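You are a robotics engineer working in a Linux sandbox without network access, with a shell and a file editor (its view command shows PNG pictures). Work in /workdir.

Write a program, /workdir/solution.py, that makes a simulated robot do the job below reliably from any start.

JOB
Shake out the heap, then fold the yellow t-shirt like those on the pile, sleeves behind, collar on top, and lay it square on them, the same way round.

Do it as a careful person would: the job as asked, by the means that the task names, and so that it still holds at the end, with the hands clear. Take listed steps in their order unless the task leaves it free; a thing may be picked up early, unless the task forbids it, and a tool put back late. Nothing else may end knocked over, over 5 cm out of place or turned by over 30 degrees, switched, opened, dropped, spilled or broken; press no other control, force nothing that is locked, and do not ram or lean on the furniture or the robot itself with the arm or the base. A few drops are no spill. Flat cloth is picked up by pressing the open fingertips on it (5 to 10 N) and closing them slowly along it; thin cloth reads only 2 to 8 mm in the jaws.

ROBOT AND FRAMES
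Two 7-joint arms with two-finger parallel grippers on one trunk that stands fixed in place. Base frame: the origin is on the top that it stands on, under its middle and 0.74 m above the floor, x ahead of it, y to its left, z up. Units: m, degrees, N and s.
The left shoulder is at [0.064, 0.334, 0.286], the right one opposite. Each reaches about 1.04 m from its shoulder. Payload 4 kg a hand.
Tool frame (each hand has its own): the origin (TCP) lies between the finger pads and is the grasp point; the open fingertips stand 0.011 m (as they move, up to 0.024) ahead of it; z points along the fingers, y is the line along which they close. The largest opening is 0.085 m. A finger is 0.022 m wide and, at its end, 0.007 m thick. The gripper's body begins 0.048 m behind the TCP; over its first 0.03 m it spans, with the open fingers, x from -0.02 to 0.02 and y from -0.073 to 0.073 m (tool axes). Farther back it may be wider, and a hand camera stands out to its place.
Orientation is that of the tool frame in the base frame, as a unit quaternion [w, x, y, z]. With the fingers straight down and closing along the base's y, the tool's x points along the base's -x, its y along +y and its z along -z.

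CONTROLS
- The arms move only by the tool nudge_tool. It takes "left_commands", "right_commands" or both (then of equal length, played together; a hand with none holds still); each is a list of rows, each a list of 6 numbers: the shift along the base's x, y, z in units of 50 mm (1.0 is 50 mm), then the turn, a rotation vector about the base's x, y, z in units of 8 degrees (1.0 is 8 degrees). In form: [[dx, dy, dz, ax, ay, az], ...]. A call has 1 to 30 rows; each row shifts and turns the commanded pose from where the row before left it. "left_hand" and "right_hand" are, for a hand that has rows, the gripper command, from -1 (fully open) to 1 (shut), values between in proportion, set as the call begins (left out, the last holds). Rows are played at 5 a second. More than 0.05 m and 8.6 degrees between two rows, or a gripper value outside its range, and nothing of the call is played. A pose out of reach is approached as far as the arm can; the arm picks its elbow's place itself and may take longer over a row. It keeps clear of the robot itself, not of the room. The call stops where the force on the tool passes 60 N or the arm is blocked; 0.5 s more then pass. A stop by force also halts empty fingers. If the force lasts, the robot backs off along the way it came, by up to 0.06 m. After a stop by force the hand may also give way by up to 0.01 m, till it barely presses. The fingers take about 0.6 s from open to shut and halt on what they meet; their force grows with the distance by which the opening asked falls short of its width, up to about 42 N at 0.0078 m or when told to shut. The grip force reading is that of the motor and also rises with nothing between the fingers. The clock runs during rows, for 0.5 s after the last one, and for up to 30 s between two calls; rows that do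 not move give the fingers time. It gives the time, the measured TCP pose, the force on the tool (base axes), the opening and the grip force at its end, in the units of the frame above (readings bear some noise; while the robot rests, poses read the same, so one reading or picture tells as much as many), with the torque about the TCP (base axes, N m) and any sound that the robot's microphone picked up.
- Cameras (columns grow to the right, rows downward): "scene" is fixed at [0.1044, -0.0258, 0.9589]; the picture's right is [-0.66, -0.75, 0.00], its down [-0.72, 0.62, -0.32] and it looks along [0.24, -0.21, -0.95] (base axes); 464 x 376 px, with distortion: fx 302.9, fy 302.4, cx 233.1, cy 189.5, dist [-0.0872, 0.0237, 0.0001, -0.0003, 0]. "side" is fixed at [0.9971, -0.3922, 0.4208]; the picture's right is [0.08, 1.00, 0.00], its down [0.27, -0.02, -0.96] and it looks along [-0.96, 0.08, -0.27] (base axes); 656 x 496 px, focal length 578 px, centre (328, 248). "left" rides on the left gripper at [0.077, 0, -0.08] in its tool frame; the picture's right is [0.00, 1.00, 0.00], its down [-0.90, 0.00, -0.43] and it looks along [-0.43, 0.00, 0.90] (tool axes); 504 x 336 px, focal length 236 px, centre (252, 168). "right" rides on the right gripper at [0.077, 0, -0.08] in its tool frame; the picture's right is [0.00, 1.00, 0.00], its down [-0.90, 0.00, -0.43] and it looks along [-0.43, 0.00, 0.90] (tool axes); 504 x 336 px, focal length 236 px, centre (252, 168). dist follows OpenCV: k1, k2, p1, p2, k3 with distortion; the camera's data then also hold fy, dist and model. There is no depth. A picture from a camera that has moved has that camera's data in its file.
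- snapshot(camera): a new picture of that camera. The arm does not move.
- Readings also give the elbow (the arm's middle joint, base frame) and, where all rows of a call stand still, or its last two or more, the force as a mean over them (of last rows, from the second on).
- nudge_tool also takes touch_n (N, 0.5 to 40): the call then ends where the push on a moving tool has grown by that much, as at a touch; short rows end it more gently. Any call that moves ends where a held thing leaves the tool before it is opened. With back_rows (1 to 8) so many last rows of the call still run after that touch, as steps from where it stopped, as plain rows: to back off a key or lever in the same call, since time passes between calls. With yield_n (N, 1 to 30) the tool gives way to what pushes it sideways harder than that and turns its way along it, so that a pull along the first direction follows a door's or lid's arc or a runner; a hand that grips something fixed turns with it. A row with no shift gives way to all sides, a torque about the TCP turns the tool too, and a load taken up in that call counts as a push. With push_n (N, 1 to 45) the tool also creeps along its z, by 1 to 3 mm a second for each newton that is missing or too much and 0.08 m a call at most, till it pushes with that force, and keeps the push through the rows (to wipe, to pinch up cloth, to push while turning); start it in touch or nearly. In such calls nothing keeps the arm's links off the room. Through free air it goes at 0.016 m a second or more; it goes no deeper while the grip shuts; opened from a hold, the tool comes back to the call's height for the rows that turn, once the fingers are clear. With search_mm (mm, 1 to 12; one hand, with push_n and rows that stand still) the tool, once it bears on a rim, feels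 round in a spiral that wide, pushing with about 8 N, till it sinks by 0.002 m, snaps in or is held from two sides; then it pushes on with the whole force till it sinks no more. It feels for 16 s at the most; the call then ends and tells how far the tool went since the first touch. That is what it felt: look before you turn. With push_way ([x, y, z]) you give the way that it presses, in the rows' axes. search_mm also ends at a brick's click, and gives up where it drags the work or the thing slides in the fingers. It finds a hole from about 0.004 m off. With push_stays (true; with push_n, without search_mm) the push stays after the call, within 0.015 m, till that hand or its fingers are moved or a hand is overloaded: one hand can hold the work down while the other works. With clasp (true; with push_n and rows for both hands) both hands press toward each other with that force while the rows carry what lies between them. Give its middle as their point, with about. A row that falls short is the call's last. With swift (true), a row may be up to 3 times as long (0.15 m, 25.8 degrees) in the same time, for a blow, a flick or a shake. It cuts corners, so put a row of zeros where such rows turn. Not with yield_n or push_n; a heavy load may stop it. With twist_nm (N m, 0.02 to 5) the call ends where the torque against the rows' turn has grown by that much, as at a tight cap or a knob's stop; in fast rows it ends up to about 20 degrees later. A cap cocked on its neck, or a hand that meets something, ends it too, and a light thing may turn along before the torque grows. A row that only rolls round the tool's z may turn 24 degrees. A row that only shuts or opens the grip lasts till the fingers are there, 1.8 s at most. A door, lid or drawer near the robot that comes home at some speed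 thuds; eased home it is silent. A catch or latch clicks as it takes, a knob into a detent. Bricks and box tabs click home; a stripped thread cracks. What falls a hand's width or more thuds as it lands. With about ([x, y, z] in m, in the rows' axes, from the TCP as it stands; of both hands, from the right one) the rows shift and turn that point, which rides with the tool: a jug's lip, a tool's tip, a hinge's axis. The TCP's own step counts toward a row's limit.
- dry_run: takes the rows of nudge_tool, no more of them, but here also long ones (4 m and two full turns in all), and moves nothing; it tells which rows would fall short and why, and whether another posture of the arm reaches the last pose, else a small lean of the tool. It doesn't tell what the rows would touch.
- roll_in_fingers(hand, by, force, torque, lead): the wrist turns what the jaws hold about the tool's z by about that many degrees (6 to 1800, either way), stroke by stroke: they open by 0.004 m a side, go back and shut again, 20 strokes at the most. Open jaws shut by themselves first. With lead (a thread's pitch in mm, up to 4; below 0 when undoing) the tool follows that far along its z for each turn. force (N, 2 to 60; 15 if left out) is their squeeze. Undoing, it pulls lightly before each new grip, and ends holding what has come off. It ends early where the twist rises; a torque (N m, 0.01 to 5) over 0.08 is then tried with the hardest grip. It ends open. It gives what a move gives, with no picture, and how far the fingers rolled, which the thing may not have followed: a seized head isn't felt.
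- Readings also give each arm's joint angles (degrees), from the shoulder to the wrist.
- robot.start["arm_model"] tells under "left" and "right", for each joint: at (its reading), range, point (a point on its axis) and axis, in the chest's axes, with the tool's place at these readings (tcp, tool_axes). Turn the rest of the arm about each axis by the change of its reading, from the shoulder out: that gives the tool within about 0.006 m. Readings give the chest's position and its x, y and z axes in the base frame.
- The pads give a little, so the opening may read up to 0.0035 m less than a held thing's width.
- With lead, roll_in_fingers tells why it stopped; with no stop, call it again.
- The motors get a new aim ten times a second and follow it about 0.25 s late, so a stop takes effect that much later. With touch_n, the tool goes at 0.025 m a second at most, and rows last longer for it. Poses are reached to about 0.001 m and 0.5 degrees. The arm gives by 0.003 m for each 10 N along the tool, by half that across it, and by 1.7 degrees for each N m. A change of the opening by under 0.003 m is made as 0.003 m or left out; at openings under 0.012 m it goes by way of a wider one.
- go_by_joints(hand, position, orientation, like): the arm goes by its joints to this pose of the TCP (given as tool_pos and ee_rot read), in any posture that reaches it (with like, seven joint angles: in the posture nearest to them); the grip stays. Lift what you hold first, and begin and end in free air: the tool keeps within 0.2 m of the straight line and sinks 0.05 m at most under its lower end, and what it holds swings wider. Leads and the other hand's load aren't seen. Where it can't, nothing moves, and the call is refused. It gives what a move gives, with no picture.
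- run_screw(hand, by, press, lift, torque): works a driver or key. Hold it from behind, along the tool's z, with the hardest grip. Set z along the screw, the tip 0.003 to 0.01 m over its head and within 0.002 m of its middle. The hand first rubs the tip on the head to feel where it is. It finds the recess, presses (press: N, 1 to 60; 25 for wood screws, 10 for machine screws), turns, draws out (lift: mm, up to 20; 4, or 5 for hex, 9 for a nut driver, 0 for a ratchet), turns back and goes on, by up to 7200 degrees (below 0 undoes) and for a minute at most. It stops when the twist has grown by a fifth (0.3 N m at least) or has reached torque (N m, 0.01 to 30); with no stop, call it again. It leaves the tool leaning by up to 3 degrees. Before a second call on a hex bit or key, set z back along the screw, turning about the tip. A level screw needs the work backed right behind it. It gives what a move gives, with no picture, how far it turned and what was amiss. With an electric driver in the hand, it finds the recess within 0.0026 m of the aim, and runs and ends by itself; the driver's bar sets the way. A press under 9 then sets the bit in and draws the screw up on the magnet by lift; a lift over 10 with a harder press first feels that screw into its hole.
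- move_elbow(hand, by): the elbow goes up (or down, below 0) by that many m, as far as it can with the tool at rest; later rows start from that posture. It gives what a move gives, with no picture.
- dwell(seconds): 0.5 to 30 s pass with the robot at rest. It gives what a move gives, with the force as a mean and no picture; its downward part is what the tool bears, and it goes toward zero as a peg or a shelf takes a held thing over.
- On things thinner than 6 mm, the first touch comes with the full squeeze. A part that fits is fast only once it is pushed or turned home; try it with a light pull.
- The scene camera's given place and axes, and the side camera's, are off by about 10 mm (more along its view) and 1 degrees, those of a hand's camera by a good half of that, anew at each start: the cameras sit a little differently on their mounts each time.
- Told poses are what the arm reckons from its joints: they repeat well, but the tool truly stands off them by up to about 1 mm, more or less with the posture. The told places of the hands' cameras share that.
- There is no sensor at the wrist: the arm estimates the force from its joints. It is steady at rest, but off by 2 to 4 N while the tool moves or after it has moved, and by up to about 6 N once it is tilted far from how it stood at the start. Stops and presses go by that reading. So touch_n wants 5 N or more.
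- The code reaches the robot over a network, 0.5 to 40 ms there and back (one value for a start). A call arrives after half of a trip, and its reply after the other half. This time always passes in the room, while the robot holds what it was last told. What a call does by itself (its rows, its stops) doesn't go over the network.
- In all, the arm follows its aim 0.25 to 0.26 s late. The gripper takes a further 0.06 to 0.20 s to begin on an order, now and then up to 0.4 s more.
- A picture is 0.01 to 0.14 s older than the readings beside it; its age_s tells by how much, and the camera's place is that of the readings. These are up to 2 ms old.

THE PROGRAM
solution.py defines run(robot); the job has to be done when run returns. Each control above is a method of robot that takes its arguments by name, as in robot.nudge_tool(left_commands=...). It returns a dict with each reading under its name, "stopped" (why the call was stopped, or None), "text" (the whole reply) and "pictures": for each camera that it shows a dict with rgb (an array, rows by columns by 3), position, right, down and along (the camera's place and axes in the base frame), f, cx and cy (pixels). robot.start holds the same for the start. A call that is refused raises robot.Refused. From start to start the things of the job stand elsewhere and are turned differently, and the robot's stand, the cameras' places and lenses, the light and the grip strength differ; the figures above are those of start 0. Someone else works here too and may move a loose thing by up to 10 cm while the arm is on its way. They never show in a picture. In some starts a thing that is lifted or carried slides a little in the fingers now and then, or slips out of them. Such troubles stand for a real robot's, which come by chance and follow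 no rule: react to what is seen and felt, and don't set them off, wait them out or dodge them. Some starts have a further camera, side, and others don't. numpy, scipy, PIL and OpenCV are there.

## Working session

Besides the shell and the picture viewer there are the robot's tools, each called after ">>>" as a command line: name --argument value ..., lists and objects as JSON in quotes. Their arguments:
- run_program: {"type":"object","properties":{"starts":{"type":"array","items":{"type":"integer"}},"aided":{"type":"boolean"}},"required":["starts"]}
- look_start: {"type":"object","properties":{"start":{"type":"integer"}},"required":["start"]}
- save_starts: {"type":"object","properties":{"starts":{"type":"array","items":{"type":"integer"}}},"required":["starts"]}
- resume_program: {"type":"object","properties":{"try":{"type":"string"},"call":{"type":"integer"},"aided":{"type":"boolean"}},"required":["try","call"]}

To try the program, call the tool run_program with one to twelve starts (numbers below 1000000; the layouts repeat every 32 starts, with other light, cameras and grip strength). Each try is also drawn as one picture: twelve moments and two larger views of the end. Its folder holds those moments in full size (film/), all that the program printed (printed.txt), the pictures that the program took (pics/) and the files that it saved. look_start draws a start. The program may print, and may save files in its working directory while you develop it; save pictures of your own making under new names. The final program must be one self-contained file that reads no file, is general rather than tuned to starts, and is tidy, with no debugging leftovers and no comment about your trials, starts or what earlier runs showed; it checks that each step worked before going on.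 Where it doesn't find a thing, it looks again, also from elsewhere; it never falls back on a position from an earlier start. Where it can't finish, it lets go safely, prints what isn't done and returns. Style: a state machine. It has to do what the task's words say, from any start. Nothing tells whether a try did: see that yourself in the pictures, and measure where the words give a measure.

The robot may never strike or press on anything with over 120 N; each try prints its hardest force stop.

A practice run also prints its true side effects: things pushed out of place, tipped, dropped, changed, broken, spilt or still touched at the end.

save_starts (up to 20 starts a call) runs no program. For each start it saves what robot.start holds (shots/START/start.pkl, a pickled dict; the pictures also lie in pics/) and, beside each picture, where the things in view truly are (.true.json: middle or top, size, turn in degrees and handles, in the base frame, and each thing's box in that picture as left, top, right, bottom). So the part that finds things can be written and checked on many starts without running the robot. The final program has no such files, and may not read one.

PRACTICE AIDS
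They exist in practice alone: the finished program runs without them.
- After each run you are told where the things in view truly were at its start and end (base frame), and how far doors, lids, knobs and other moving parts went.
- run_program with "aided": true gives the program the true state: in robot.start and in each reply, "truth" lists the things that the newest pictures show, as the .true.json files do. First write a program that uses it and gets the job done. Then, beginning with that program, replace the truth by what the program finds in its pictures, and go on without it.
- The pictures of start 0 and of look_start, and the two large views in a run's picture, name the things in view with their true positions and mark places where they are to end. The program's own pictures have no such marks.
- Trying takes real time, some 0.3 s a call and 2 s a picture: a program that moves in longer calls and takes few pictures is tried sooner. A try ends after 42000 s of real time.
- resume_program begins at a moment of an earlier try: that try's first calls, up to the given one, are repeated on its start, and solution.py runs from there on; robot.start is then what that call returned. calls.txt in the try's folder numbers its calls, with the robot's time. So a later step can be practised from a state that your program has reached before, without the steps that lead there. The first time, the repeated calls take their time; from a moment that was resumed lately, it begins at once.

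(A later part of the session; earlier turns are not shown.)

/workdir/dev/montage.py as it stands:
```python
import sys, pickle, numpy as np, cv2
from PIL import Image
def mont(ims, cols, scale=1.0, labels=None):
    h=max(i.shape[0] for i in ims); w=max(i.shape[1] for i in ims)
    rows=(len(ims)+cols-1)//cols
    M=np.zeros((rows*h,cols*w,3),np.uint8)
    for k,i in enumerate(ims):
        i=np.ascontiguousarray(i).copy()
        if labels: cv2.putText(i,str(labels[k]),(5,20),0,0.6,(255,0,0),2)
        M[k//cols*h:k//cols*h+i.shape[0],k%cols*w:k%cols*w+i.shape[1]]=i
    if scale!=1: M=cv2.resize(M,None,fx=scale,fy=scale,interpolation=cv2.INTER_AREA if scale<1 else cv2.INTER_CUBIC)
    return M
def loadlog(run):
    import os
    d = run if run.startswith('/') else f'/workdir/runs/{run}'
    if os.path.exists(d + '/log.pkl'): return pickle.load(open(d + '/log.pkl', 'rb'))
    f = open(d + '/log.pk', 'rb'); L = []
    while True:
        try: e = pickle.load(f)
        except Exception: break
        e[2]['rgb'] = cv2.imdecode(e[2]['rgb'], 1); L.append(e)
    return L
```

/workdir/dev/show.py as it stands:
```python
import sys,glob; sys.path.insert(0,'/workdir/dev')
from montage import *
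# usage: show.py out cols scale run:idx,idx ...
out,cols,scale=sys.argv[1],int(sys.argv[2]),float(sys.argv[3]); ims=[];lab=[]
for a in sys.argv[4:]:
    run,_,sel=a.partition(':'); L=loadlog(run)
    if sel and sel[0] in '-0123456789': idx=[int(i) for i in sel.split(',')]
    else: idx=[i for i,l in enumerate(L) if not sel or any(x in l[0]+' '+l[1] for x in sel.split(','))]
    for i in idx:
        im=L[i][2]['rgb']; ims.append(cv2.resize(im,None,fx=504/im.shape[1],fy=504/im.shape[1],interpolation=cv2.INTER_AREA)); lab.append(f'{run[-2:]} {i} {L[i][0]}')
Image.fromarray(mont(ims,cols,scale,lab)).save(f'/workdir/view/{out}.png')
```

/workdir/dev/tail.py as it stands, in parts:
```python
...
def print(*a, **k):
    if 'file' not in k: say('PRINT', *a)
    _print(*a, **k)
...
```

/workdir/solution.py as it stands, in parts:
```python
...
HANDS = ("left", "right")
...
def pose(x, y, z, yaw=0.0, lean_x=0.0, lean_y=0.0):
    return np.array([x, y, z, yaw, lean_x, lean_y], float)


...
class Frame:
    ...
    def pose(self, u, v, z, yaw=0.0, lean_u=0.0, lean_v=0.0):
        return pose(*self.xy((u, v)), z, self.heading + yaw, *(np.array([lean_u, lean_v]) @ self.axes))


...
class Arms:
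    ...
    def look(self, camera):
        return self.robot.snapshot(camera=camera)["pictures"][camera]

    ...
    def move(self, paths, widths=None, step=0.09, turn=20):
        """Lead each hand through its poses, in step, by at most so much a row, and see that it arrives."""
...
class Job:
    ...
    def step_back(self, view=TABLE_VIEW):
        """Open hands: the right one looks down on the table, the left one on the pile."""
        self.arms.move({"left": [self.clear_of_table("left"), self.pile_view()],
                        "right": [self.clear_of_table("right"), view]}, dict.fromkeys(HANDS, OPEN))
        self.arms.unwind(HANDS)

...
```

View /workdir/view/a.png

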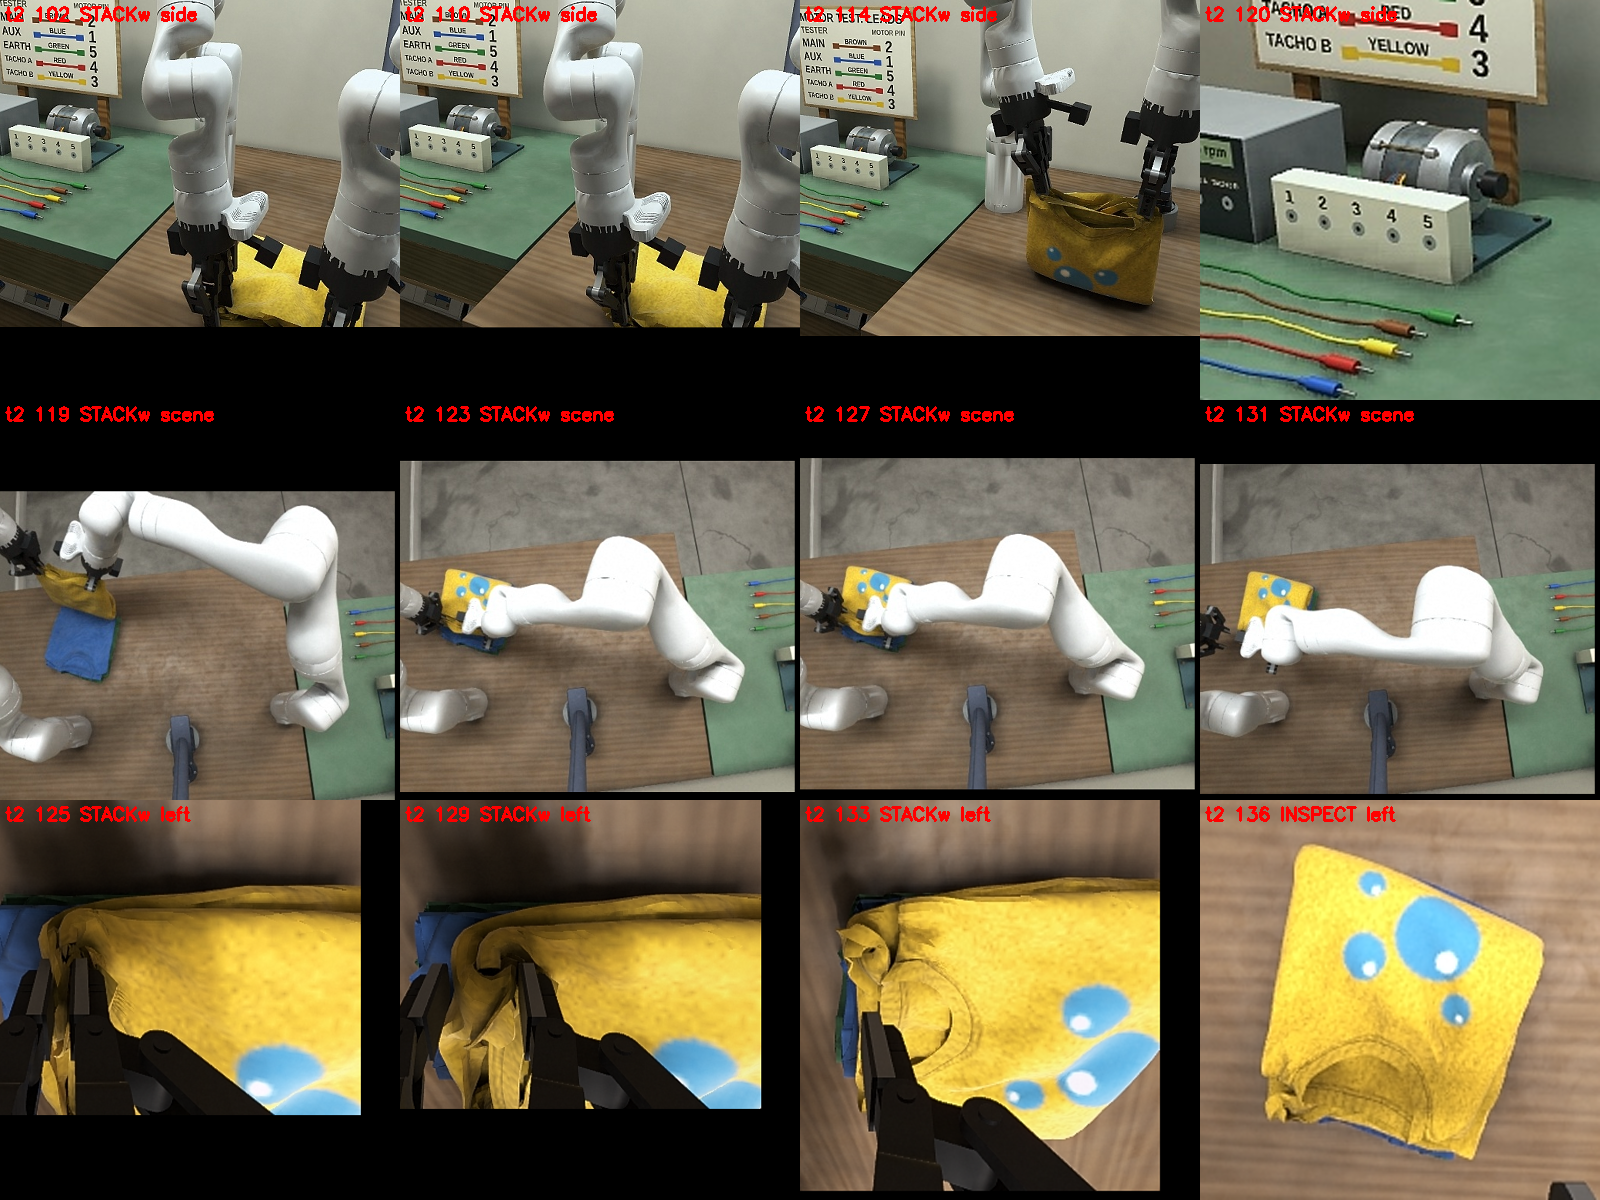

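```bash
cd /workdir; awk '/STATE STACK/{p=1} p' runs/014_start10/log.txt | grep -v "truth\|pile\|snap" | cut -c1-150 | head -60; python3 dev/crop.py 4 400 0 014_start10:105,113,114,121,122,125,126,135,136,139,140,143,144,146
```

```text
STATE STACK t 192.0 face_up False span 0.306 grabs 3
   > rectangle ('[0.297, 0.34] 28.1', array([0.198, 0.22 ]))
   > rectangle ('[0.406, -0.124] -2.2', array([0.195, 0.252]))
   > shoulder_line [0.523, -0.128] -2.2
194 STACK nudge 8 left_hand=0.012 right_hand=0.012 t 196.6 real 4610 stop None
      l [0.495, -0.053, 0.075] [87, -5, -5] 0.042 [-1.7, 0.1, -0.6] [39, 48, 3, 73, -10, 60, -119] e [0.31, 0.14, 0.57]
      r [0.488, -0.2, 0.074] [88, -4, 8] 0.0423 [0.2, -1.3, 0.9] [-12, 40, -34, 101, 17, 47, 60] e [0.32, -0.39, 0.61]
199 STACK nudge 2  t 197.9 real 4628 stop None
      l [0.495, -0.053, 0.008] [88, -4, -5] 0.042 [-0.5, 1.0, 1.0] [39, 53, 3, 76, -11, 52, -118] e [0.32, 0.12, 0.54]
      r [0.489, -0.2, 0.008] [88, -4, 8] 0.0423 [0.9, -1.5, 0.6] [-9, 47, -30, 103, 21, 38, 58] e [0.36, -0.38, 0.58]
204 STACK nudge 3 push_n=7 t 199.2 real 4659 stop None
      l [0.494, -0.053, 0.004] [88, -4, -5] 0.042 [-2.0, 1.1, 3.5] [39, 53, 3, 76, -12, 51, -118] e [0.32, 0.12, 0.54]
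      r [0.489, -0.2, 0.005] [88, -4, 8] 0.0423 [0.6, -0.9, 3.2] [-9, 47, -30, 103, 21, 38, 58] e [0.36, -0.38, 0.57]
209 STACK nudge 1 push_n=7 left_hand=1 right_hand=1 t 205.0 real 4846 stop None
      l [0.494, -0.055, 0.006] [88, -4, -5] 0.0081 [-3.1, -1.5, 6.9] [39, 53, 3, 76, -12, 52, -118] e [0.32, 0.12, 0.54]
      r [0.49, -0.199, 0.006] [88, -3, 8] 0.0059 [-0.9, 0.4, 7.4] [-9, 47, -30, 103, 21, 37, 58] e [0.36, -0.38, 0.58]
214 STACK nudge 7  t 207.5 real 5015 stop None
      l [0.364, -0.046, 0.175] [88, -4, -4] 0.0064 [0.2, -0.5, -0.3] [50, 29, 5, 90, -10, 62, -129] e [0.19, 0.18, 0.66]
      r [0.358, -0.197, 0.177] [88, -4, 15] 0.0039 [-1.4, 0.0, -0.9] [-34, 18, -52, 117, -2, 50, 72] e [0.16, -0.41, 0.69]
221 STACK nudge 16  t 211.9 real 5258 stop None
      l [0.38, 0.469, 0.237] [118, -1, -6] 0.0064 [-2.4, 0.1, 0.2] [2, 13, 37, 104, -13, 71, -78] e [0.16, 0.33, 0.7]
      r [0.449, 0.338, 0.237] [118, 2, 26] 0.0039 [-0.1, -0.2, -0.3] [43, 56, -41, 39, 25, 68, 52] e [0.32, -0.1, 0.52]
226 STACK nudge 9  t 214.5 real 5421 stop None
      l [0.206, 0.374, 0.067] [118, -11, -12] 0.0064 [-0.5, 0.2, 2.3] [-2, 21, 33, 143, -24, 38, -62] e [0.21, 0.34, 0.68]
      r [0.276, 0.244, 0.067] [118, -14, 18] 0.0039 [0.8, 0.0, 1.8] [36, 56, -45, 80, 22, 45, 43] e [0.35, -0.13, 0.52]
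231 STACK nudge 1 left_hand=0.2 right_hand=0.2 t 216.6 real 5521 stop None
      l [0.206, 0.374, 0.065] [118, -11, -12] 0.0344 [-1.0, 0.0, 1.2] [-2, 21, 33, 143, -24, 38, -61] e [0.21, 0.34, 0.68]
      r [0.275, 0.244, 0.065] [118, -14, 18] 0.0339 [-0.2, -1.3, 0.4] [36, 56, -45, 80, 22, 46, 43] e [0.35, -0.13, 0.52]
236 STACK nudge 4  t 219.5 real 5599 stop None
      l [0.152, 0.347, 0.15] [118, -12, -12] 0.0344 [-0.6, 0.9, -0.4] [-20, -4, 8, 142, -5, 57, -87] e [0.03, 0.33, 0.71]
      r [0.222, 0.217, 0.151] [118, -14, 18] 0.0339 [-0.1, -1.1, -0.7] [34, 45, -48, 86, 17, 49, 38] e [0.31, -0.17, 0.59]
STATE INSPECT t 219.5 face_up False span 0.306 grabs 3
241 INSPECT nudge 8 left_hand=-1 right_hand=-1 t 222.8 real 5618 stop None
      l [0.3, 0.341, 0.336] [0, 11, 0] 0.0848 [-1.9, -0.3, -0.7] [21, -20, 15, 113, 7, 76, -8] e [-0.07, 0.39, 0.68]
      r [0.381, -0.129, 0.445] [0, 5, 0] 0.0851 [-0.7, -1.9, 1.0] [16, 8, -22, 69, 6, 100, -37] e [0.11, -0.32, 0.7]
```

View /workdir/view/a.png

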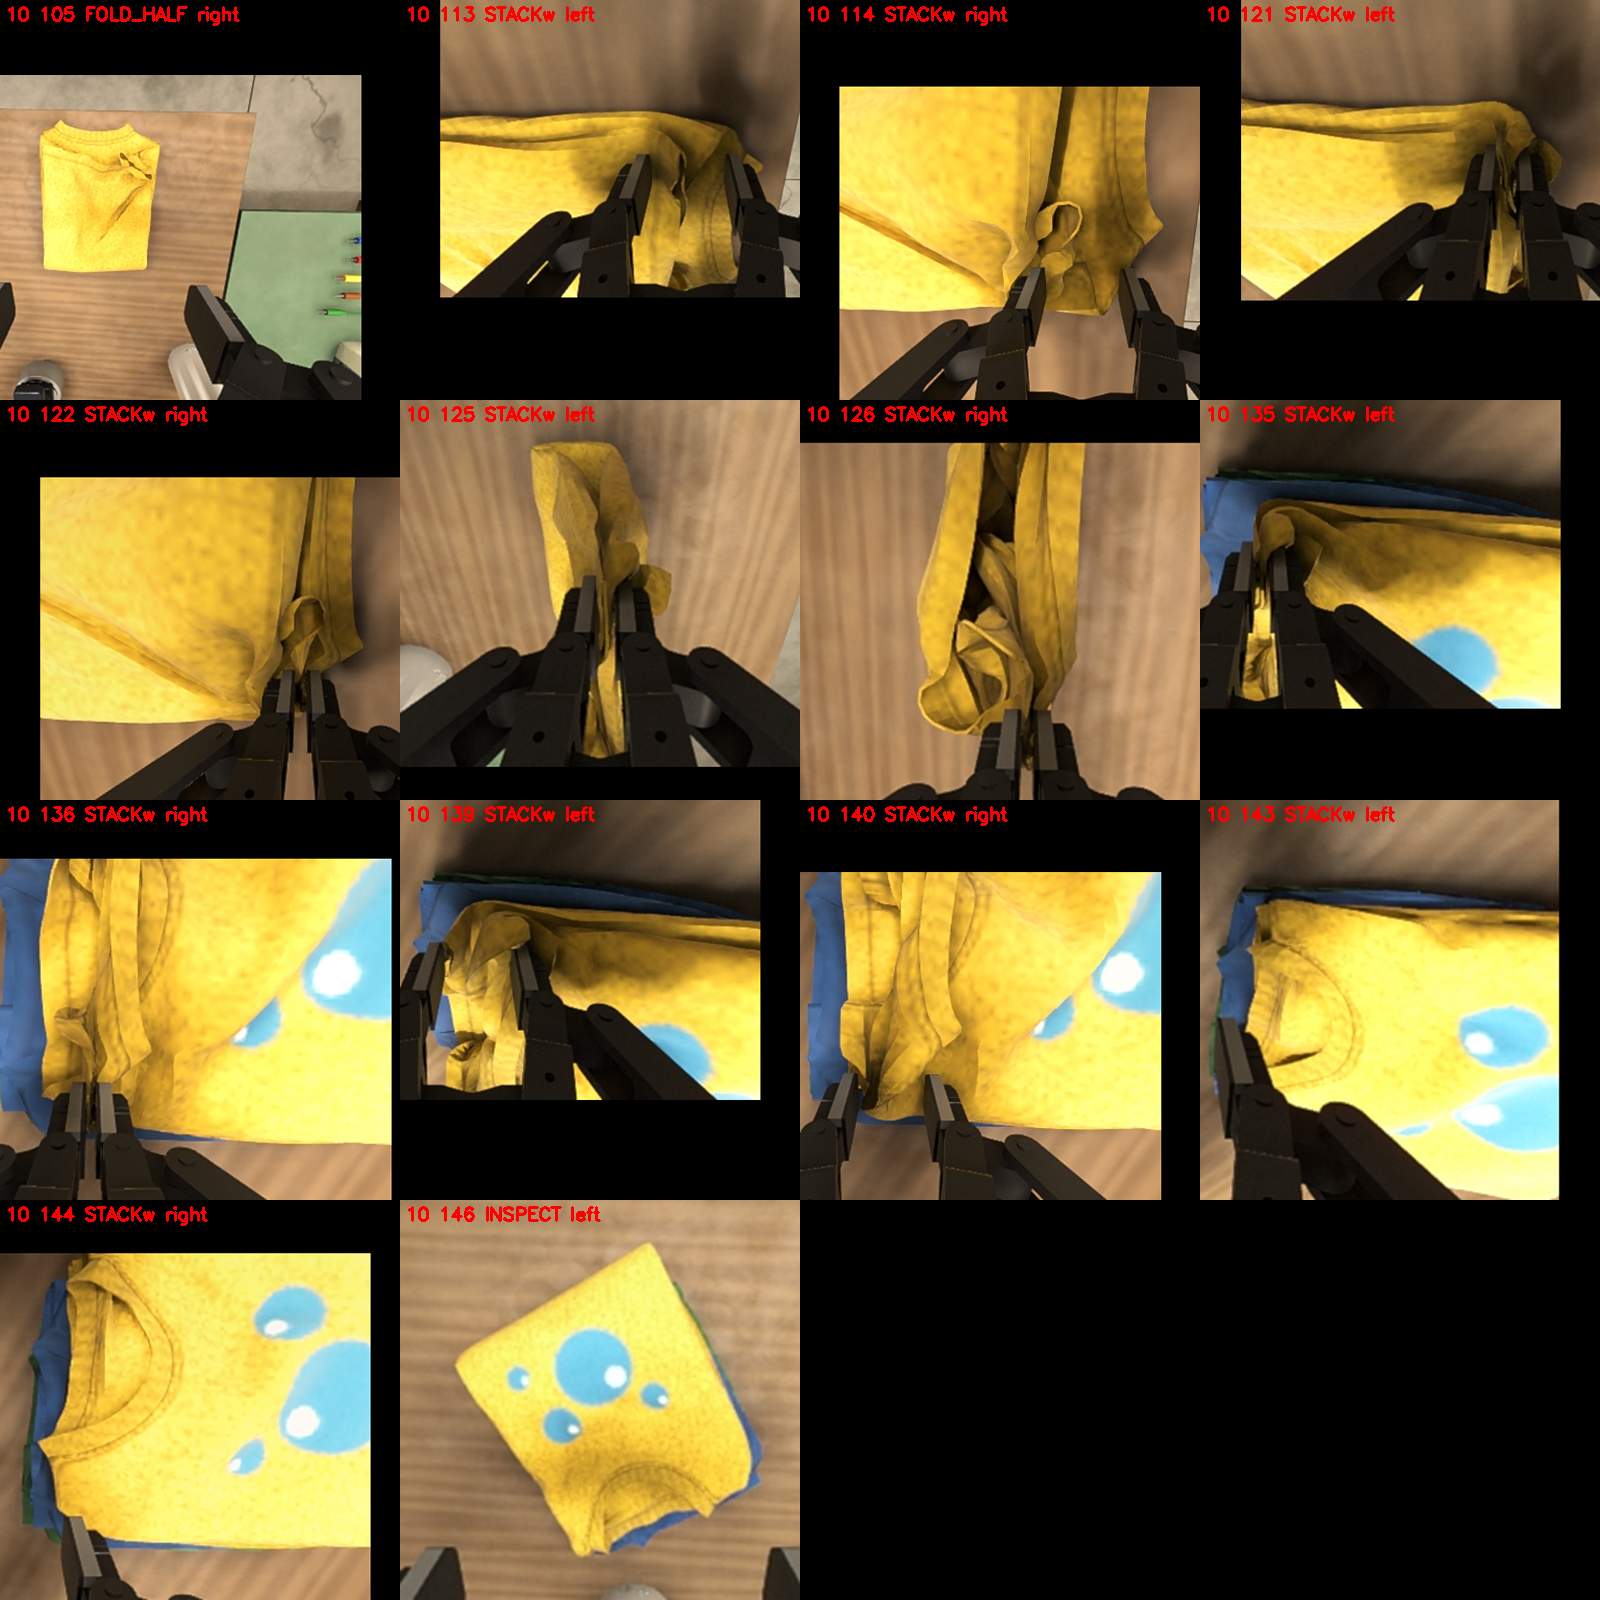

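```bash
cd /workdir; for s in 0 1 2 10 19; do echo == $s; awk '/STATE DRAPE/{p=1} p&&/^STATE/{print last; print $2} /truth/{last=$0} END{print last}' runs/014_start$s/log.txt | cut -c1-170; done; python3 -c "
import cv2; print(cv2.__version__, hasattr(cv2,'SIFT_create'))"; ls runs/014_start2 runs/014_start2/film; cat dev/montage.py; python3 - <<'EOF'
import sys; sys.path.insert(0,'/workdir/dev')
from montage import *
L=loadlog('014_start2')
for t in L[136][3]: print(t)
print({k:v for k,v in L[136][2].items() if k!='rgb'})
EOF
```

```text
== 0
      truth [[0.523, -0.226, 0.493], [0.51, 0.042, 0.503], [0.517, 0.094, 0.143], [0.539, -0.278, 0.141]] [0.493, -0.083, 0.064] 0.15 0.51
DRAPE
      truth [[0.146, -0.21, 0.014], [0.118, 0.035, 0.016], [0.476, 0.096, 0.021], [0.452, -0.362, 0.01]] [0.562, -0.11, 0.001] 0.95 0.03
FOLD_LEFT
      truth [[0.144, -0.201, 0.013], [0.103, -0.016, 0.007], [0.463, -0.118, 0.007], [0.451, -0.357, 0.01]] [0.56, -0.101, 0.002] 0.75 0.03
FOLD_RIGHT
      truth [[0.143, -0.144, 0.009], [0.098, -0.03, 0.007], [0.462, -0.097, 0.017], [0.465, -0.046, 0.027]] [0.554, -0.106, 0.002] 0.51 0.035
FOLD_HALF
      truth [[0.328, -0.149, 0.084], [0.333, -0.039, 0.145], [0.41, -0.101, 0.017], [0.408, -0.049, 0.028]] [0.503, -0.109, 0.002] 0.3 0.16
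RECOVER
      truth [[0.336, -0.151, 0.156], [0.389, -0.094, 0.032], [0.41, -0.101, 0.017], [0.408, -0.049, 0.027]] [0.503, -0.109, 0.002] 0.28 0.215
RECOVER
      truth [[0.336, -0.15, 0.155], [0.389, -0.094, 0.033], [0.41, -0.101, 0.017], [0.408, -0.049, 0.027]] [0.503, -0.109, 0.002] 0.28 0.214
== 1
      truth [[0.538, -0.268, 0.481], [0.537, 0.011, 0.499], [0.543, 0.065, 0.15], [0.517, -0.303, 0.16]] [0.512, -0.124, 0.076] 0.13 0.509
DRAPE
      truth [[0.17, -0.209, 0.018], [0.164, 0.036, 0.017], [0.49, 0.084, 0.029], [0.461, -0.317, 0.022]] [0.569, -0.116, -0.002] 0.86 0.029
FOLD_LEFT
      truth [[0.163, -0.194, 0.016], [0.145, 0.004, 0.013], [0.476, -0.076, 0.01], [0.449, -0.313, 0.022]] [0.563, -0.114, 0.002] 0.72 0.032
FOLD_RIGHT
      truth [[0.16, -0.1, 0.017], [0.144, -0.002, 0.013], [0.474, -0.073, 0.008], [0.466, -0.057, 0.018]] [0.558, -0.118, 0.002] 0.5 0.036
FOLD_HALF
      truth [[0.41, -0.112, 0.083], [0.424, -0.033, 0.061], [0.416, -0.07, 0.008], [0.408, -0.053, 0.016]] [0.498, -0.118, 0.002] 0.27 0.113
RECOVER
      truth [[0.41, -0.112, 0.083], [0.424, -0.033, 0.061], [0.416, -0.07, 0.008], [0.408, -0.053, 0.016]] [0.498, -0.118, 0.002] 0.27 0.113
== 2
      truth [[0.519, -0.236, 0.491], [0.511, 0.043, 0.493], [0.532, 0.093, 0.144], [0.52, -0.263, 0.145]] [0.498, -0.082, 0.068] 0.12 0.507
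DRAPE
      truth [[0.141, -0.227, 0.024], [0.129, 0.032, 0.018], [0.484, 0.096, 0.022], [0.468, -0.3, 0.021]] [0.563, -0.097, 0.002] 0.89 0.029
FOLD_LEFT
      truth [[0.139, -0.216, 0.023], [0.115, -0.009, 0.01], [0.472, -0.108, 0.006], [0.463, -0.293, 0.021]] [0.558, -0.09, 0.002] 0.7 0.028
FOLD_RIGHT
      truth [[0.132, -0.166, 0.018], [0.113, -0.014, 0.01], [0.472, -0.1, 0.01], [0.472, -0.086, 0.022]] [0.555, -0.093, 0.002] 0.52 0.043
FOLD_HALF
      truth [[0.437, -0.18, 0.019], [0.482, -0.027, 0.021], [0.412, -0.101, 0.008], [0.413, -0.093, 0.014]] [0.495, -0.096, 0.002] 0.27 0.051
STACK
      truth [[0.255, 0.241, 0.047], [0.268, 0.39, 0.061], [0.359, 0.287, 0.082], [0.345, 0.298, 0.063]] [0.266, 0.326, 0.059] 0.25 0.089
INSPECT
      truth [[0.255, 0.241, 0.047], [0.268, 0.39, 0.061], [0.359, 0.287, 0.082], [0.345, 0.298, 0.063]] [0.266, 0.326, 0.059] 0.25 0.089
== 10
      truth [[0.506, -0.238, 0.505], [0.488, 0.054, 0.504], [0.51, 0.105, 0.112], [0.513, -0.268, 0.11]] [0.494, -0.08, 0.04] 0.11 0.513
DRAPE
      truth [[0.123, -0.25, 0.02], [0.117, 0.065, 0.012], [0.506, 0.094, 0.023], [0.496, -0.292, 0.018]] [0.573, -0.112, -0.02] 0.94 0.026
FOLD_LEFT
      truth [[0.123, -0.241, 0.021], [0.11, -0.055, 0.018], [0.493, -0.14, 0.012], [0.498, -0.279, 0.018]] [0.575, -0.096, -0.019] 0.7 0.03
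FOLD_RIGHT
      truth [[0.117, -0.126, 0.012], [0.11, -0.066, 0.016], [0.493, -0.14, 0.015], [0.503, -0.132, 0.012]] [0.573, -0.108, -0.018] 0.51 0.037
FOLD_HALF
      truth [[0.49, -0.157, 0.029], [0.485, -0.091, 0.027], [0.436, -0.147, 0.013], [0.446, -0.14, 0.011]] [0.523, -0.114, 0.002] 0.28 0.055
STACK
      truth [[0.226, 0.276, 0.051], [0.207, 0.327, 0.053], [0.294, 0.306, 0.063], [0.284, 0.304, 0.064]] [0.199, 0.312, 0.053] 0.25 0.081
INSPECT
      truth [[0.226, 0.276, 0.051], [0.207, 0.327, 0.053], [0.294, 0.306, 0.063], [0.284, 0.304, 0.064]] [0.199, 0.312, 0.053] 0.25 0.081
== 19
      truth [[0.509, -0.267, 0.495], [0.511, 0.025, 0.504], [0.547, 0.058, 0.116], [0.521, -0.3, 0.13]] [0.513, -0.116, 0.05] 0.11 0.519
DRAPE
      truth [[0.086, -0.252, 0.017], [0.133, 0.062, 0.009], [0.518, 0.114, 0.014], [0.466, -0.319, 0.013]] [0.57, -0.156, -0.014] 0.95 0.018
FOLD_LEFT
      truth [[0.084, -0.24, 0.016], [0.116, -0.048, 0.014], [0.451, -0.165, 0.022], [0.462, -0.316, 0.013]] [0.568, -0.151, -0.009] 0.73 0.032
FOLD_RIGHT
      truth [[0.084, -0.24, 0.016], [0.116, -0.048, 0.014], [0.451, -0.165, 0.022], [0.462, -0.316, 0.013]] [0.568, -0.151, -0.009] 0.73 0.032
RECOVER
      truth [[0.084, -0.24, 0.016], [0.116, -0.048, 0.014], [0.451, -0.165, 0.022], [0.462, -0.316, 0.013]] [0.568, -0.151, -0.009] 0.73 0.032
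4.12.0 True
runs/014_start2:
calls.txt
film
film.png
log.pk
log.txt
pics
printed.txt
solution.py

runs/014_start2/film:
00_0s.png
01_25s.png
02_48s.png
03_64s.png
04_88s.png
05_110s.png
06_140s.png
07_169s.png
08_192s.png
09_199s.png
10_209s.png
11_213s.png
import sys, pickle, numpy as np, cv2
from PIL import Image
def mont(ims, cols, scale=1.0, labels=None):
    h=max(i.shape[0] for i in ims); w=max(i.shape[1] for i in ims)
    rows=(len(ims)+cols-1)//cols
    M=np.zeros((rows*h,cols*w,3),np.uint8)
    for k,i in enumerate(ims):
        i=np.ascontiguousarray(i).copy()
        if labels: cv2.putText(i,str(labels[k]),(5,20),0,0.6,(255,0,0),2)
        M[k//cols*h:k//cols*h+i.shape[0],k%cols*w:k%cols*w+i.shape[1]]=i
    if scale!=1: M=cv2.resize(M,None,fx=scale,fy=scale,interpolation=cv2.INTER_AREA if scale<1 else cv2.INTER_CUBIC)
    return M
def loadlog(run):
    import os
    d = run if run.startswith('/') else f'/workdir/runs/{run}'
    if os.path.exists(d + '/log.pkl'): return pickle.load(open(d + '/log.pkl', 'rb'))
    f = open(d + '/log.pk', 'rb'); L = []
    while True:
        try: e = pickle.load(f)
        except Exception: break
        e[2]['rgb'] = cv2.imdecode(e[2]['rgb'], 1); L.append(e)
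    return L
{'name': 'yellow t-shirt', 'centre': [0.361, 0.294, 0.058], 'corners': [[0.482, 0.369, 0.055], [0.258, 0.408, 0.058], [0.219, 0.225, 0.052], [0.412, 0.172, 0.047]], 'top_z': 0.089, 'own_corners': [[0.255, 0.241, 0.047], [0.268, 0.39, 0.061], [0.359, 0.287, 0.082], [0.345, 0.298, 0.063]], 'lies_open': 0.25, 'neck': [0.266, 0.326, 0.059]}
{'name': 'folded blue t-shirt', 'centre': [0.344, 0.289, 0.031], 'size': [0.215, 0.244, 0.021], 'yaw': 72.0, 'tilt': 0, 'foot_top_z': [0.021, 0.041]}
{'name': 'folded green t-shirt', 'centre': [0.334, 0.288, 0.01], 'size': [0.215, 0.244, 0.021], 'yaw': 69.0, 'tilt': 0, 'foot_top_z': [-0.002, 0.022]}
{'position': array([0.3844, 0.2955, 0.4522]), 'right': array([ 0.006, -1.   , -0.004]), 'down': array([-0.9675, -0.0068,  0.2528]), 'along': array([-0.2528,  0.0024, -0.9676]), 'f': 235.8, 'cx': 252.0, 'cy': 168.0, 'age_s': 0.046}
```

```bash
cd /workdir; cat dev/build.sh; cat > dev/cfg_calib.py <<'EOF'
def WATCH(state, k): return False
def HALT(job): return True
def SETUP(job):
    arms = job.arms
    job.step_back()
    for h in HANDS: arms.look(h)
    base = {'left': pose(0.34, 0.25, 0.3), 'right': pose(0.38, -0.2, 0.3)}
    for dx, dy, dz, yaw, lx, ly in [(0, 0, 0, -90, 0, 0), (0, 0, 0, 0, 0, 0), (0, 0, 0, 90, 0, 0), (0, 0, -0.08, 90, 0, 0), (0.0, 0, -0.08, 0, 0, 0), (0.0, 0, -0.08, -90, 0, 0), (0.06, 0, 0.05, 0, -15, 0), (-0.03, 0, 0.03, 0, 25, 0)]:
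        arms.move({h: [base[h] + pose(dx, dy, dz, yaw, lx, ly)] for h in HANDS})
        for h in HANDS: arms.look(h)
    job.step_back(job.PACKET_VIEW)
    for h in HANDS: arms.look(h)
EOF
cp solution.py dev/solution_014.py; sh dev/build.sh calib solution.py
```

```text
#!/bin/sh
# build.sh cfg out
cd /workdir; cat dev/final.py dev/tail.py dev/cfg_$1.py > $2
```

>>> run_program --starts '[0,1,2,3,9,10,12,19]' --aided true

```text
start 0: the program ran to its end; ended at 20 s after 32 calls; force stops 0; side effects: none; picture: runs/015_start0/film.png
truly, at the start (base frame, m): yellow t-shirt middle [0.324, -0.142, 0.035], its own corners (two of the hem, then the upper outer ends) [[0.243, -0.138, 0.002], [0.319, -0.119, 0.001], [0.341, -0.24, 0.001], [0.263, -0.069, 0.003]], the middle of its top edge [0.415, -0.195, 0.002], 17% lying open; blue plug middle [0.345, -0.614, 0.006], turned 90.0 degrees; red plug middle [0.307, -0.626, 0.006], turned 90.0 degrees; yellow plug middle [0.269, -0.614, 0.006], turned 90.0 degrees; brown plug middle [0.231, -0.626, 0.006], turned 90.0 degrees; green plug middle [0.193, -0.602, 0.006], turned 90.0 degrees
truly, at the end (base frame, m): yellow t-shirt middle [0.324, -0.142, 0.035], its own corners (two of the hem, then the upper outer ends) [[0.243, -0.138, 0.002], [0.319, -0.119, 0.001], [0.341, -0.24, 0.001], [0.263, -0.069, 0.003]], the middle of its top edge [0.415, -0.195, 0.002], 17% lying open; folded blue t-shirt middle [0.375, 0.314, 0.031], turned 90.0 degrees; folded green t-shirt middle [0.367, 0.311, 0.01], turned 87.0 degrees
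halted at SURVEY

start 1: the program ran to its end; ended at 22 s after 32 calls; force stops 0; side effects: none; picture: runs/015_start1/film.png
truly, at the start (base frame, m): yellow t-shirt middle [0.325, -0.164, 0.037], its own corners (two of the hem, then the upper outer ends) [[0.337, -0.232, 0.002], [0.307, -0.187, 0.002], [0.315, -0.054, 0.001], [0.388, -0.178, 0.005]], the middle of its top edge [0.332, -0.13, 0.058], 16% lying open; blue plug middle [0.345, -0.614, 0.006], turned 90.0 degrees; red plug middle [0.307, -0.626, 0.006], turned 90.0 degrees; yellow plug middle [0.269, -0.614, 0.006], turned 90.0 degrees; brown plug middle [0.231, -0.626, 0.006], turned 90.0 degrees; green plug middle [0.193, -0.602, 0.006], turned 90.0 degrees; folded blue t-shirt middle [0.373, 0.204, 0.031], turned 84.0 degrees
truly, at the end (base frame, m): yellow t-shirt middle [0.325, -0.164, 0.037], its own corners (two of the hem, then the upper outer ends) [[0.337, -0.232, 0.002], [0.307, -0.187, 0.002], [0.315, -0.054, 0.001], [0.388, -0.178, 0.005]], the middle of its top edge [0.332, -0.13, 0.058], 16% lying open; folded blue t-shirt middle [0.373, 0.204, 0.031], turned 84.0 degrees; folded green t-shirt middle [0.364, 0.206, 0.01], turned 82.0 degrees
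halted at SURVEY

start 2: the program ran to its end; ended at 22 s after 32 calls; force stops 0; side effects: none; picture: runs/015_start2/film.png
truly, at the start (base frame, m): yellow t-shirt middle [0.325, -0.164, 0.037], its own corners (two of the hem, then the upper outer ends) [[0.337, -0.232, 0.002], [0.307, -0.188, 0.002], [0.315, -0.054, 0.001], [0.388, -0.178, 0.005]], the middle of its top edge [0.331, -0.13, 0.058], 16% lying open; blue plug middle [0.345, -0.614, 0.006], turned 90.0 degrees; red plug middle [0.307, -0.626, 0.006], turned 90.0 degrees; yellow plug middle [0.269, -0.614, 0.006], turned 90.0 degrees; brown plug middle [0.231, -0.626, 0.006], turned 90.0 degrees; green plug middle [0.193, -0.602, 0.006], turned 90.0 degrees
truly, at the end (base frame, m): yellow t-shirt middle [0.325, -0.164, 0.037], its own corners (two of the hem, then the upper outer ends) [[0.337, -0.232, 0.002], [0.307, -0.188, 0.002], [0.315, -0.054, 0.001], [0.388, -0.178, 0.005]], the middle of its top edge [0.331, -0.13, 0.058], 16% lying open; folded blue t-shirt middle [0.344, 0.289, 0.031], turned 72.0 degrees; folded green t-shirt middle [0.334, 0.288, 0.01], turned 69.0 degrees
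halted at SURVEY

start 3: the program ran to its end; ended at 22 s after 32 calls; force stops 0; side effects: none; picture: runs/015_start3/film.png
truly, at the start (base frame, m): yellow t-shirt middle [0.305, -0.14, 0.037], its own corners (two of the hem, then the upper outer ends) [[0.293, -0.072, 0.002], [0.323, -0.117, 0.002], [0.315, -0.25, 0.001], [0.242, -0.126, 0.005]], the middle of its top edge [0.298, -0.174, 0.058], 16% lying open; blue plug middle [0.345, -0.614, 0.006], turned 90.0 degrees; red plug middle [0.307, -0.626, 0.006], turned 90.0 degrees; yellow plug middle [0.269, -0.614, 0.006], turned 90.0 degrees; brown plug middle [0.231, -0.626, 0.006], turned 90.0 degrees; green plug middle [0.193, -0.602, 0.006], turned 90.0 degrees
truly, at the end (base frame, m): yellow t-shirt middle [0.305, -0.14, 0.037], its own corners (two of the hem, then the upper outer ends) [[0.293, -0.072, 0.002], [0.323, -0.117, 0.002], [0.315, -0.25, 0.001], [0.242, -0.126, 0.005]], the middle of its top edge [0.298, -0.174, 0.058], 16% lying open; folded blue t-shirt middle [0.37, 0.315, 0.031], turned 93.0 degrees; folded green t-shirt middle [0.36, 0.308, 0.01], turned 90.0 degrees
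halted at SURVEY

start 9: the program ran to its end; ended at 23 s after 32 calls; force stops 0; side effects: none; picture: runs/015_start9/film.png
truly, at the start (base frame, m): yellow t-shirt middle [0.306, -0.162, 0.035], its own corners (two of the hem, then the upper outer ends) [[0.387, -0.167, 0.002], [0.311, -0.185, 0.001], [0.289, -0.064, 0.001], [0.367, -0.235, 0.003]], the middle of its top edge [0.215, -0.109, 0.002], 17% lying open; blue plug middle [0.345, -0.614, 0.006], turned 90.0 degrees; red plug middle [0.307, -0.626, 0.006], turned 90.0 degrees; yellow plug middle [0.269, -0.614, 0.006], turned 90.0 degrees; brown plug middle [0.231, -0.626, 0.006], turned 90.0 degrees; green plug middle [0.193, -0.602, 0.006], turned 90.0 degrees
truly, at the end (base frame, m): yellow t-shirt middle [0.306, -0.162, 0.035], its own corners (two of the hem, then the upper outer ends) [[0.387, -0.167, 0.002], [0.311, -0.185, 0.001], [0.289, -0.064, 0.001], [0.367, -0.235, 0.003]], the middle of its top edge [0.215, -0.109, 0.002], 17% lying open; folded blue t-shirt middle [0.329, 0.34, 0.031], turned 88.0 degrees; folded green t-shirt middle [0.32, 0.339, 0.01], turned 86.0 degrees
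halted at SURVEY

start 10: the program ran to its end; ended at 23 s after 32 calls; force stops 0; side effects: none; picture: runs/015_start10/film.png
truly, at the start (base frame, m): yellow t-shirt middle [0.306, -0.162, 0.035], its own corners (two of the hem, then the upper outer ends) [[0.387, -0.167, 0.002], [0.311, -0.185, 0.001], [0.289, -0.064, 0.001], [0.367, -0.235, 0.003]], the middle of its top edge [0.215, -0.109, 0.002], 17% lying open; blue plug middle [0.345, -0.614, 0.006], turned 90.0 degrees; red plug middle [0.307, -0.626, 0.006], turned 90.0 degrees; yellow plug middle [0.269, -0.614, 0.006], turned 90.0 degrees; brown plug middle [0.231, -0.626, 0.006], turned 90.0 degrees; green plug middle [0.193, -0.602, 0.006], turned 90.0 degrees
truly, at the end (base frame, m): yellow t-shirt middle [0.306, -0.162, 0.035], its own corners (two of the hem, then the upper outer ends) [[0.387, -0.167, 0.002], [0.311, -0.185, 0.001], [0.289, -0.064, 0.001], [0.367, -0.235, 0.003]], the middle of its top edge [0.215, -0.109, 0.002], 17% lying open; folded blue t-shirt middle [0.29, 0.334, 0.031], turned 119.0 degrees; folded green t-shirt middle [0.284, 0.326, 0.01], turned 116.0 degrees
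halted at SURVEY

start 12: the program ran to its end; ended at 24 s after 32 calls; force stops 0; side effects: none; picture: runs/015_start12/film.png
truly, at the start (base frame, m): yellow t-shirt middle [0.324, -0.142, 0.035], its own corners (two of the hem, then the upper outer ends) [[0.243, -0.137, 0.002], [0.319, -0.119, 0.001], [0.341, -0.24, 0.001], [0.263, -0.069, 0.003]], the middle of its top edge [0.415, -0.195, 0.002], 17% lying open; blue plug middle [0.345, -0.614, 0.006], turned 90.0 degrees; red plug middle [0.307, -0.626, 0.006], turned 90.0 degrees; yellow plug middle [0.269, -0.614, 0.006], turned 90.0 degrees; brown plug middle [0.231, -0.626, 0.006], turned 90.0 degrees; green plug middle [0.193, -0.602, 0.006], turned 90.0 degrees; folded blue t-shirt middle [0.391, 0.222, 0.031], turned 97.0 degrees; folded green t-shirt middle [0.378, 0.213, 0.01], turned 94.0 degrees
truly, at the end (base frame, m): yellow t-shirt middle [0.324, -0.142, 0.035], its own corners (two of the hem, then the upper outer ends) [[0.243, -0.137, 0.002], [0.319, -0.119, 0.001], [0.341, -0.24, 0.001], [0.263, -0.069, 0.003]], the middle of its top edge [0.415, -0.195, 0.002], 17% lying open; folded blue t-shirt middle [0.391, 0.222, 0.031], turned 97.0 degrees; folded green t-shirt middle [0.378, 0.213, 0.01], turned 94.0 degrees
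halted at SURVEY

start 19: the program ran to its end; ended at 23 s after 32 calls; force stops 0; side effects: none; picture: runs/015_start19/film.png
truly, at the start (base frame, m): yellow t-shirt middle [0.305, -0.14, 0.037], its own corners (two of the hem, then the upper outer ends) [[0.293, -0.072, 0.002], [0.323, -0.117, 0.002], [0.315, -0.25, 0.001], [0.242, -0.126, 0.005]], the middle of its top edge [0.298, -0.174, 0.058], 16% lying open; blue plug middle [0.345, -0.614, 0.006], turned 90.0 degrees; red plug middle [0.307, -0.626, 0.006], turned 90.0 degrees; yellow plug middle [0.269, -0.614, 0.006], turned 90.0 degrees; brown plug middle [0.231, -0.626, 0.006], turned 90.0 degrees; green plug middle [0.193, -0.602, 0.006], turned 90.0 degrees; folded blue t-shirt middle [0.307, 0.212, 0.031], turned 80.0 degrees
truly, at the end (base frame, m): yellow t-shirt middle [0.305, -0.14, 0.037], its own corners (two of the hem, then the upper outer ends) [[0.293, -0.072, 0.002], [0.323, -0.117, 0.002], [0.315, -0.25, 0.001], [0.242, -0.126, 0.005]], the middle of its top edge [0.298, -0.174, 0.058], 16% lying open; folded blue t-shirt middle [0.307, 0.212, 0.031], turned 80.0 degrees; folded green t-shirt middle [0.297, 0.216, 0.01], turned 77.0 degrees
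halted at SURVEY
```

```bash
cd /workdir; cp dev/solution_014.py solution.py; python3 dev/show.py a 4 0.8 015_start10:0,2,4,6,14,16,1,3,5,7,15,17 015_start1:0,2,1,3
```

```text
(no output)
```

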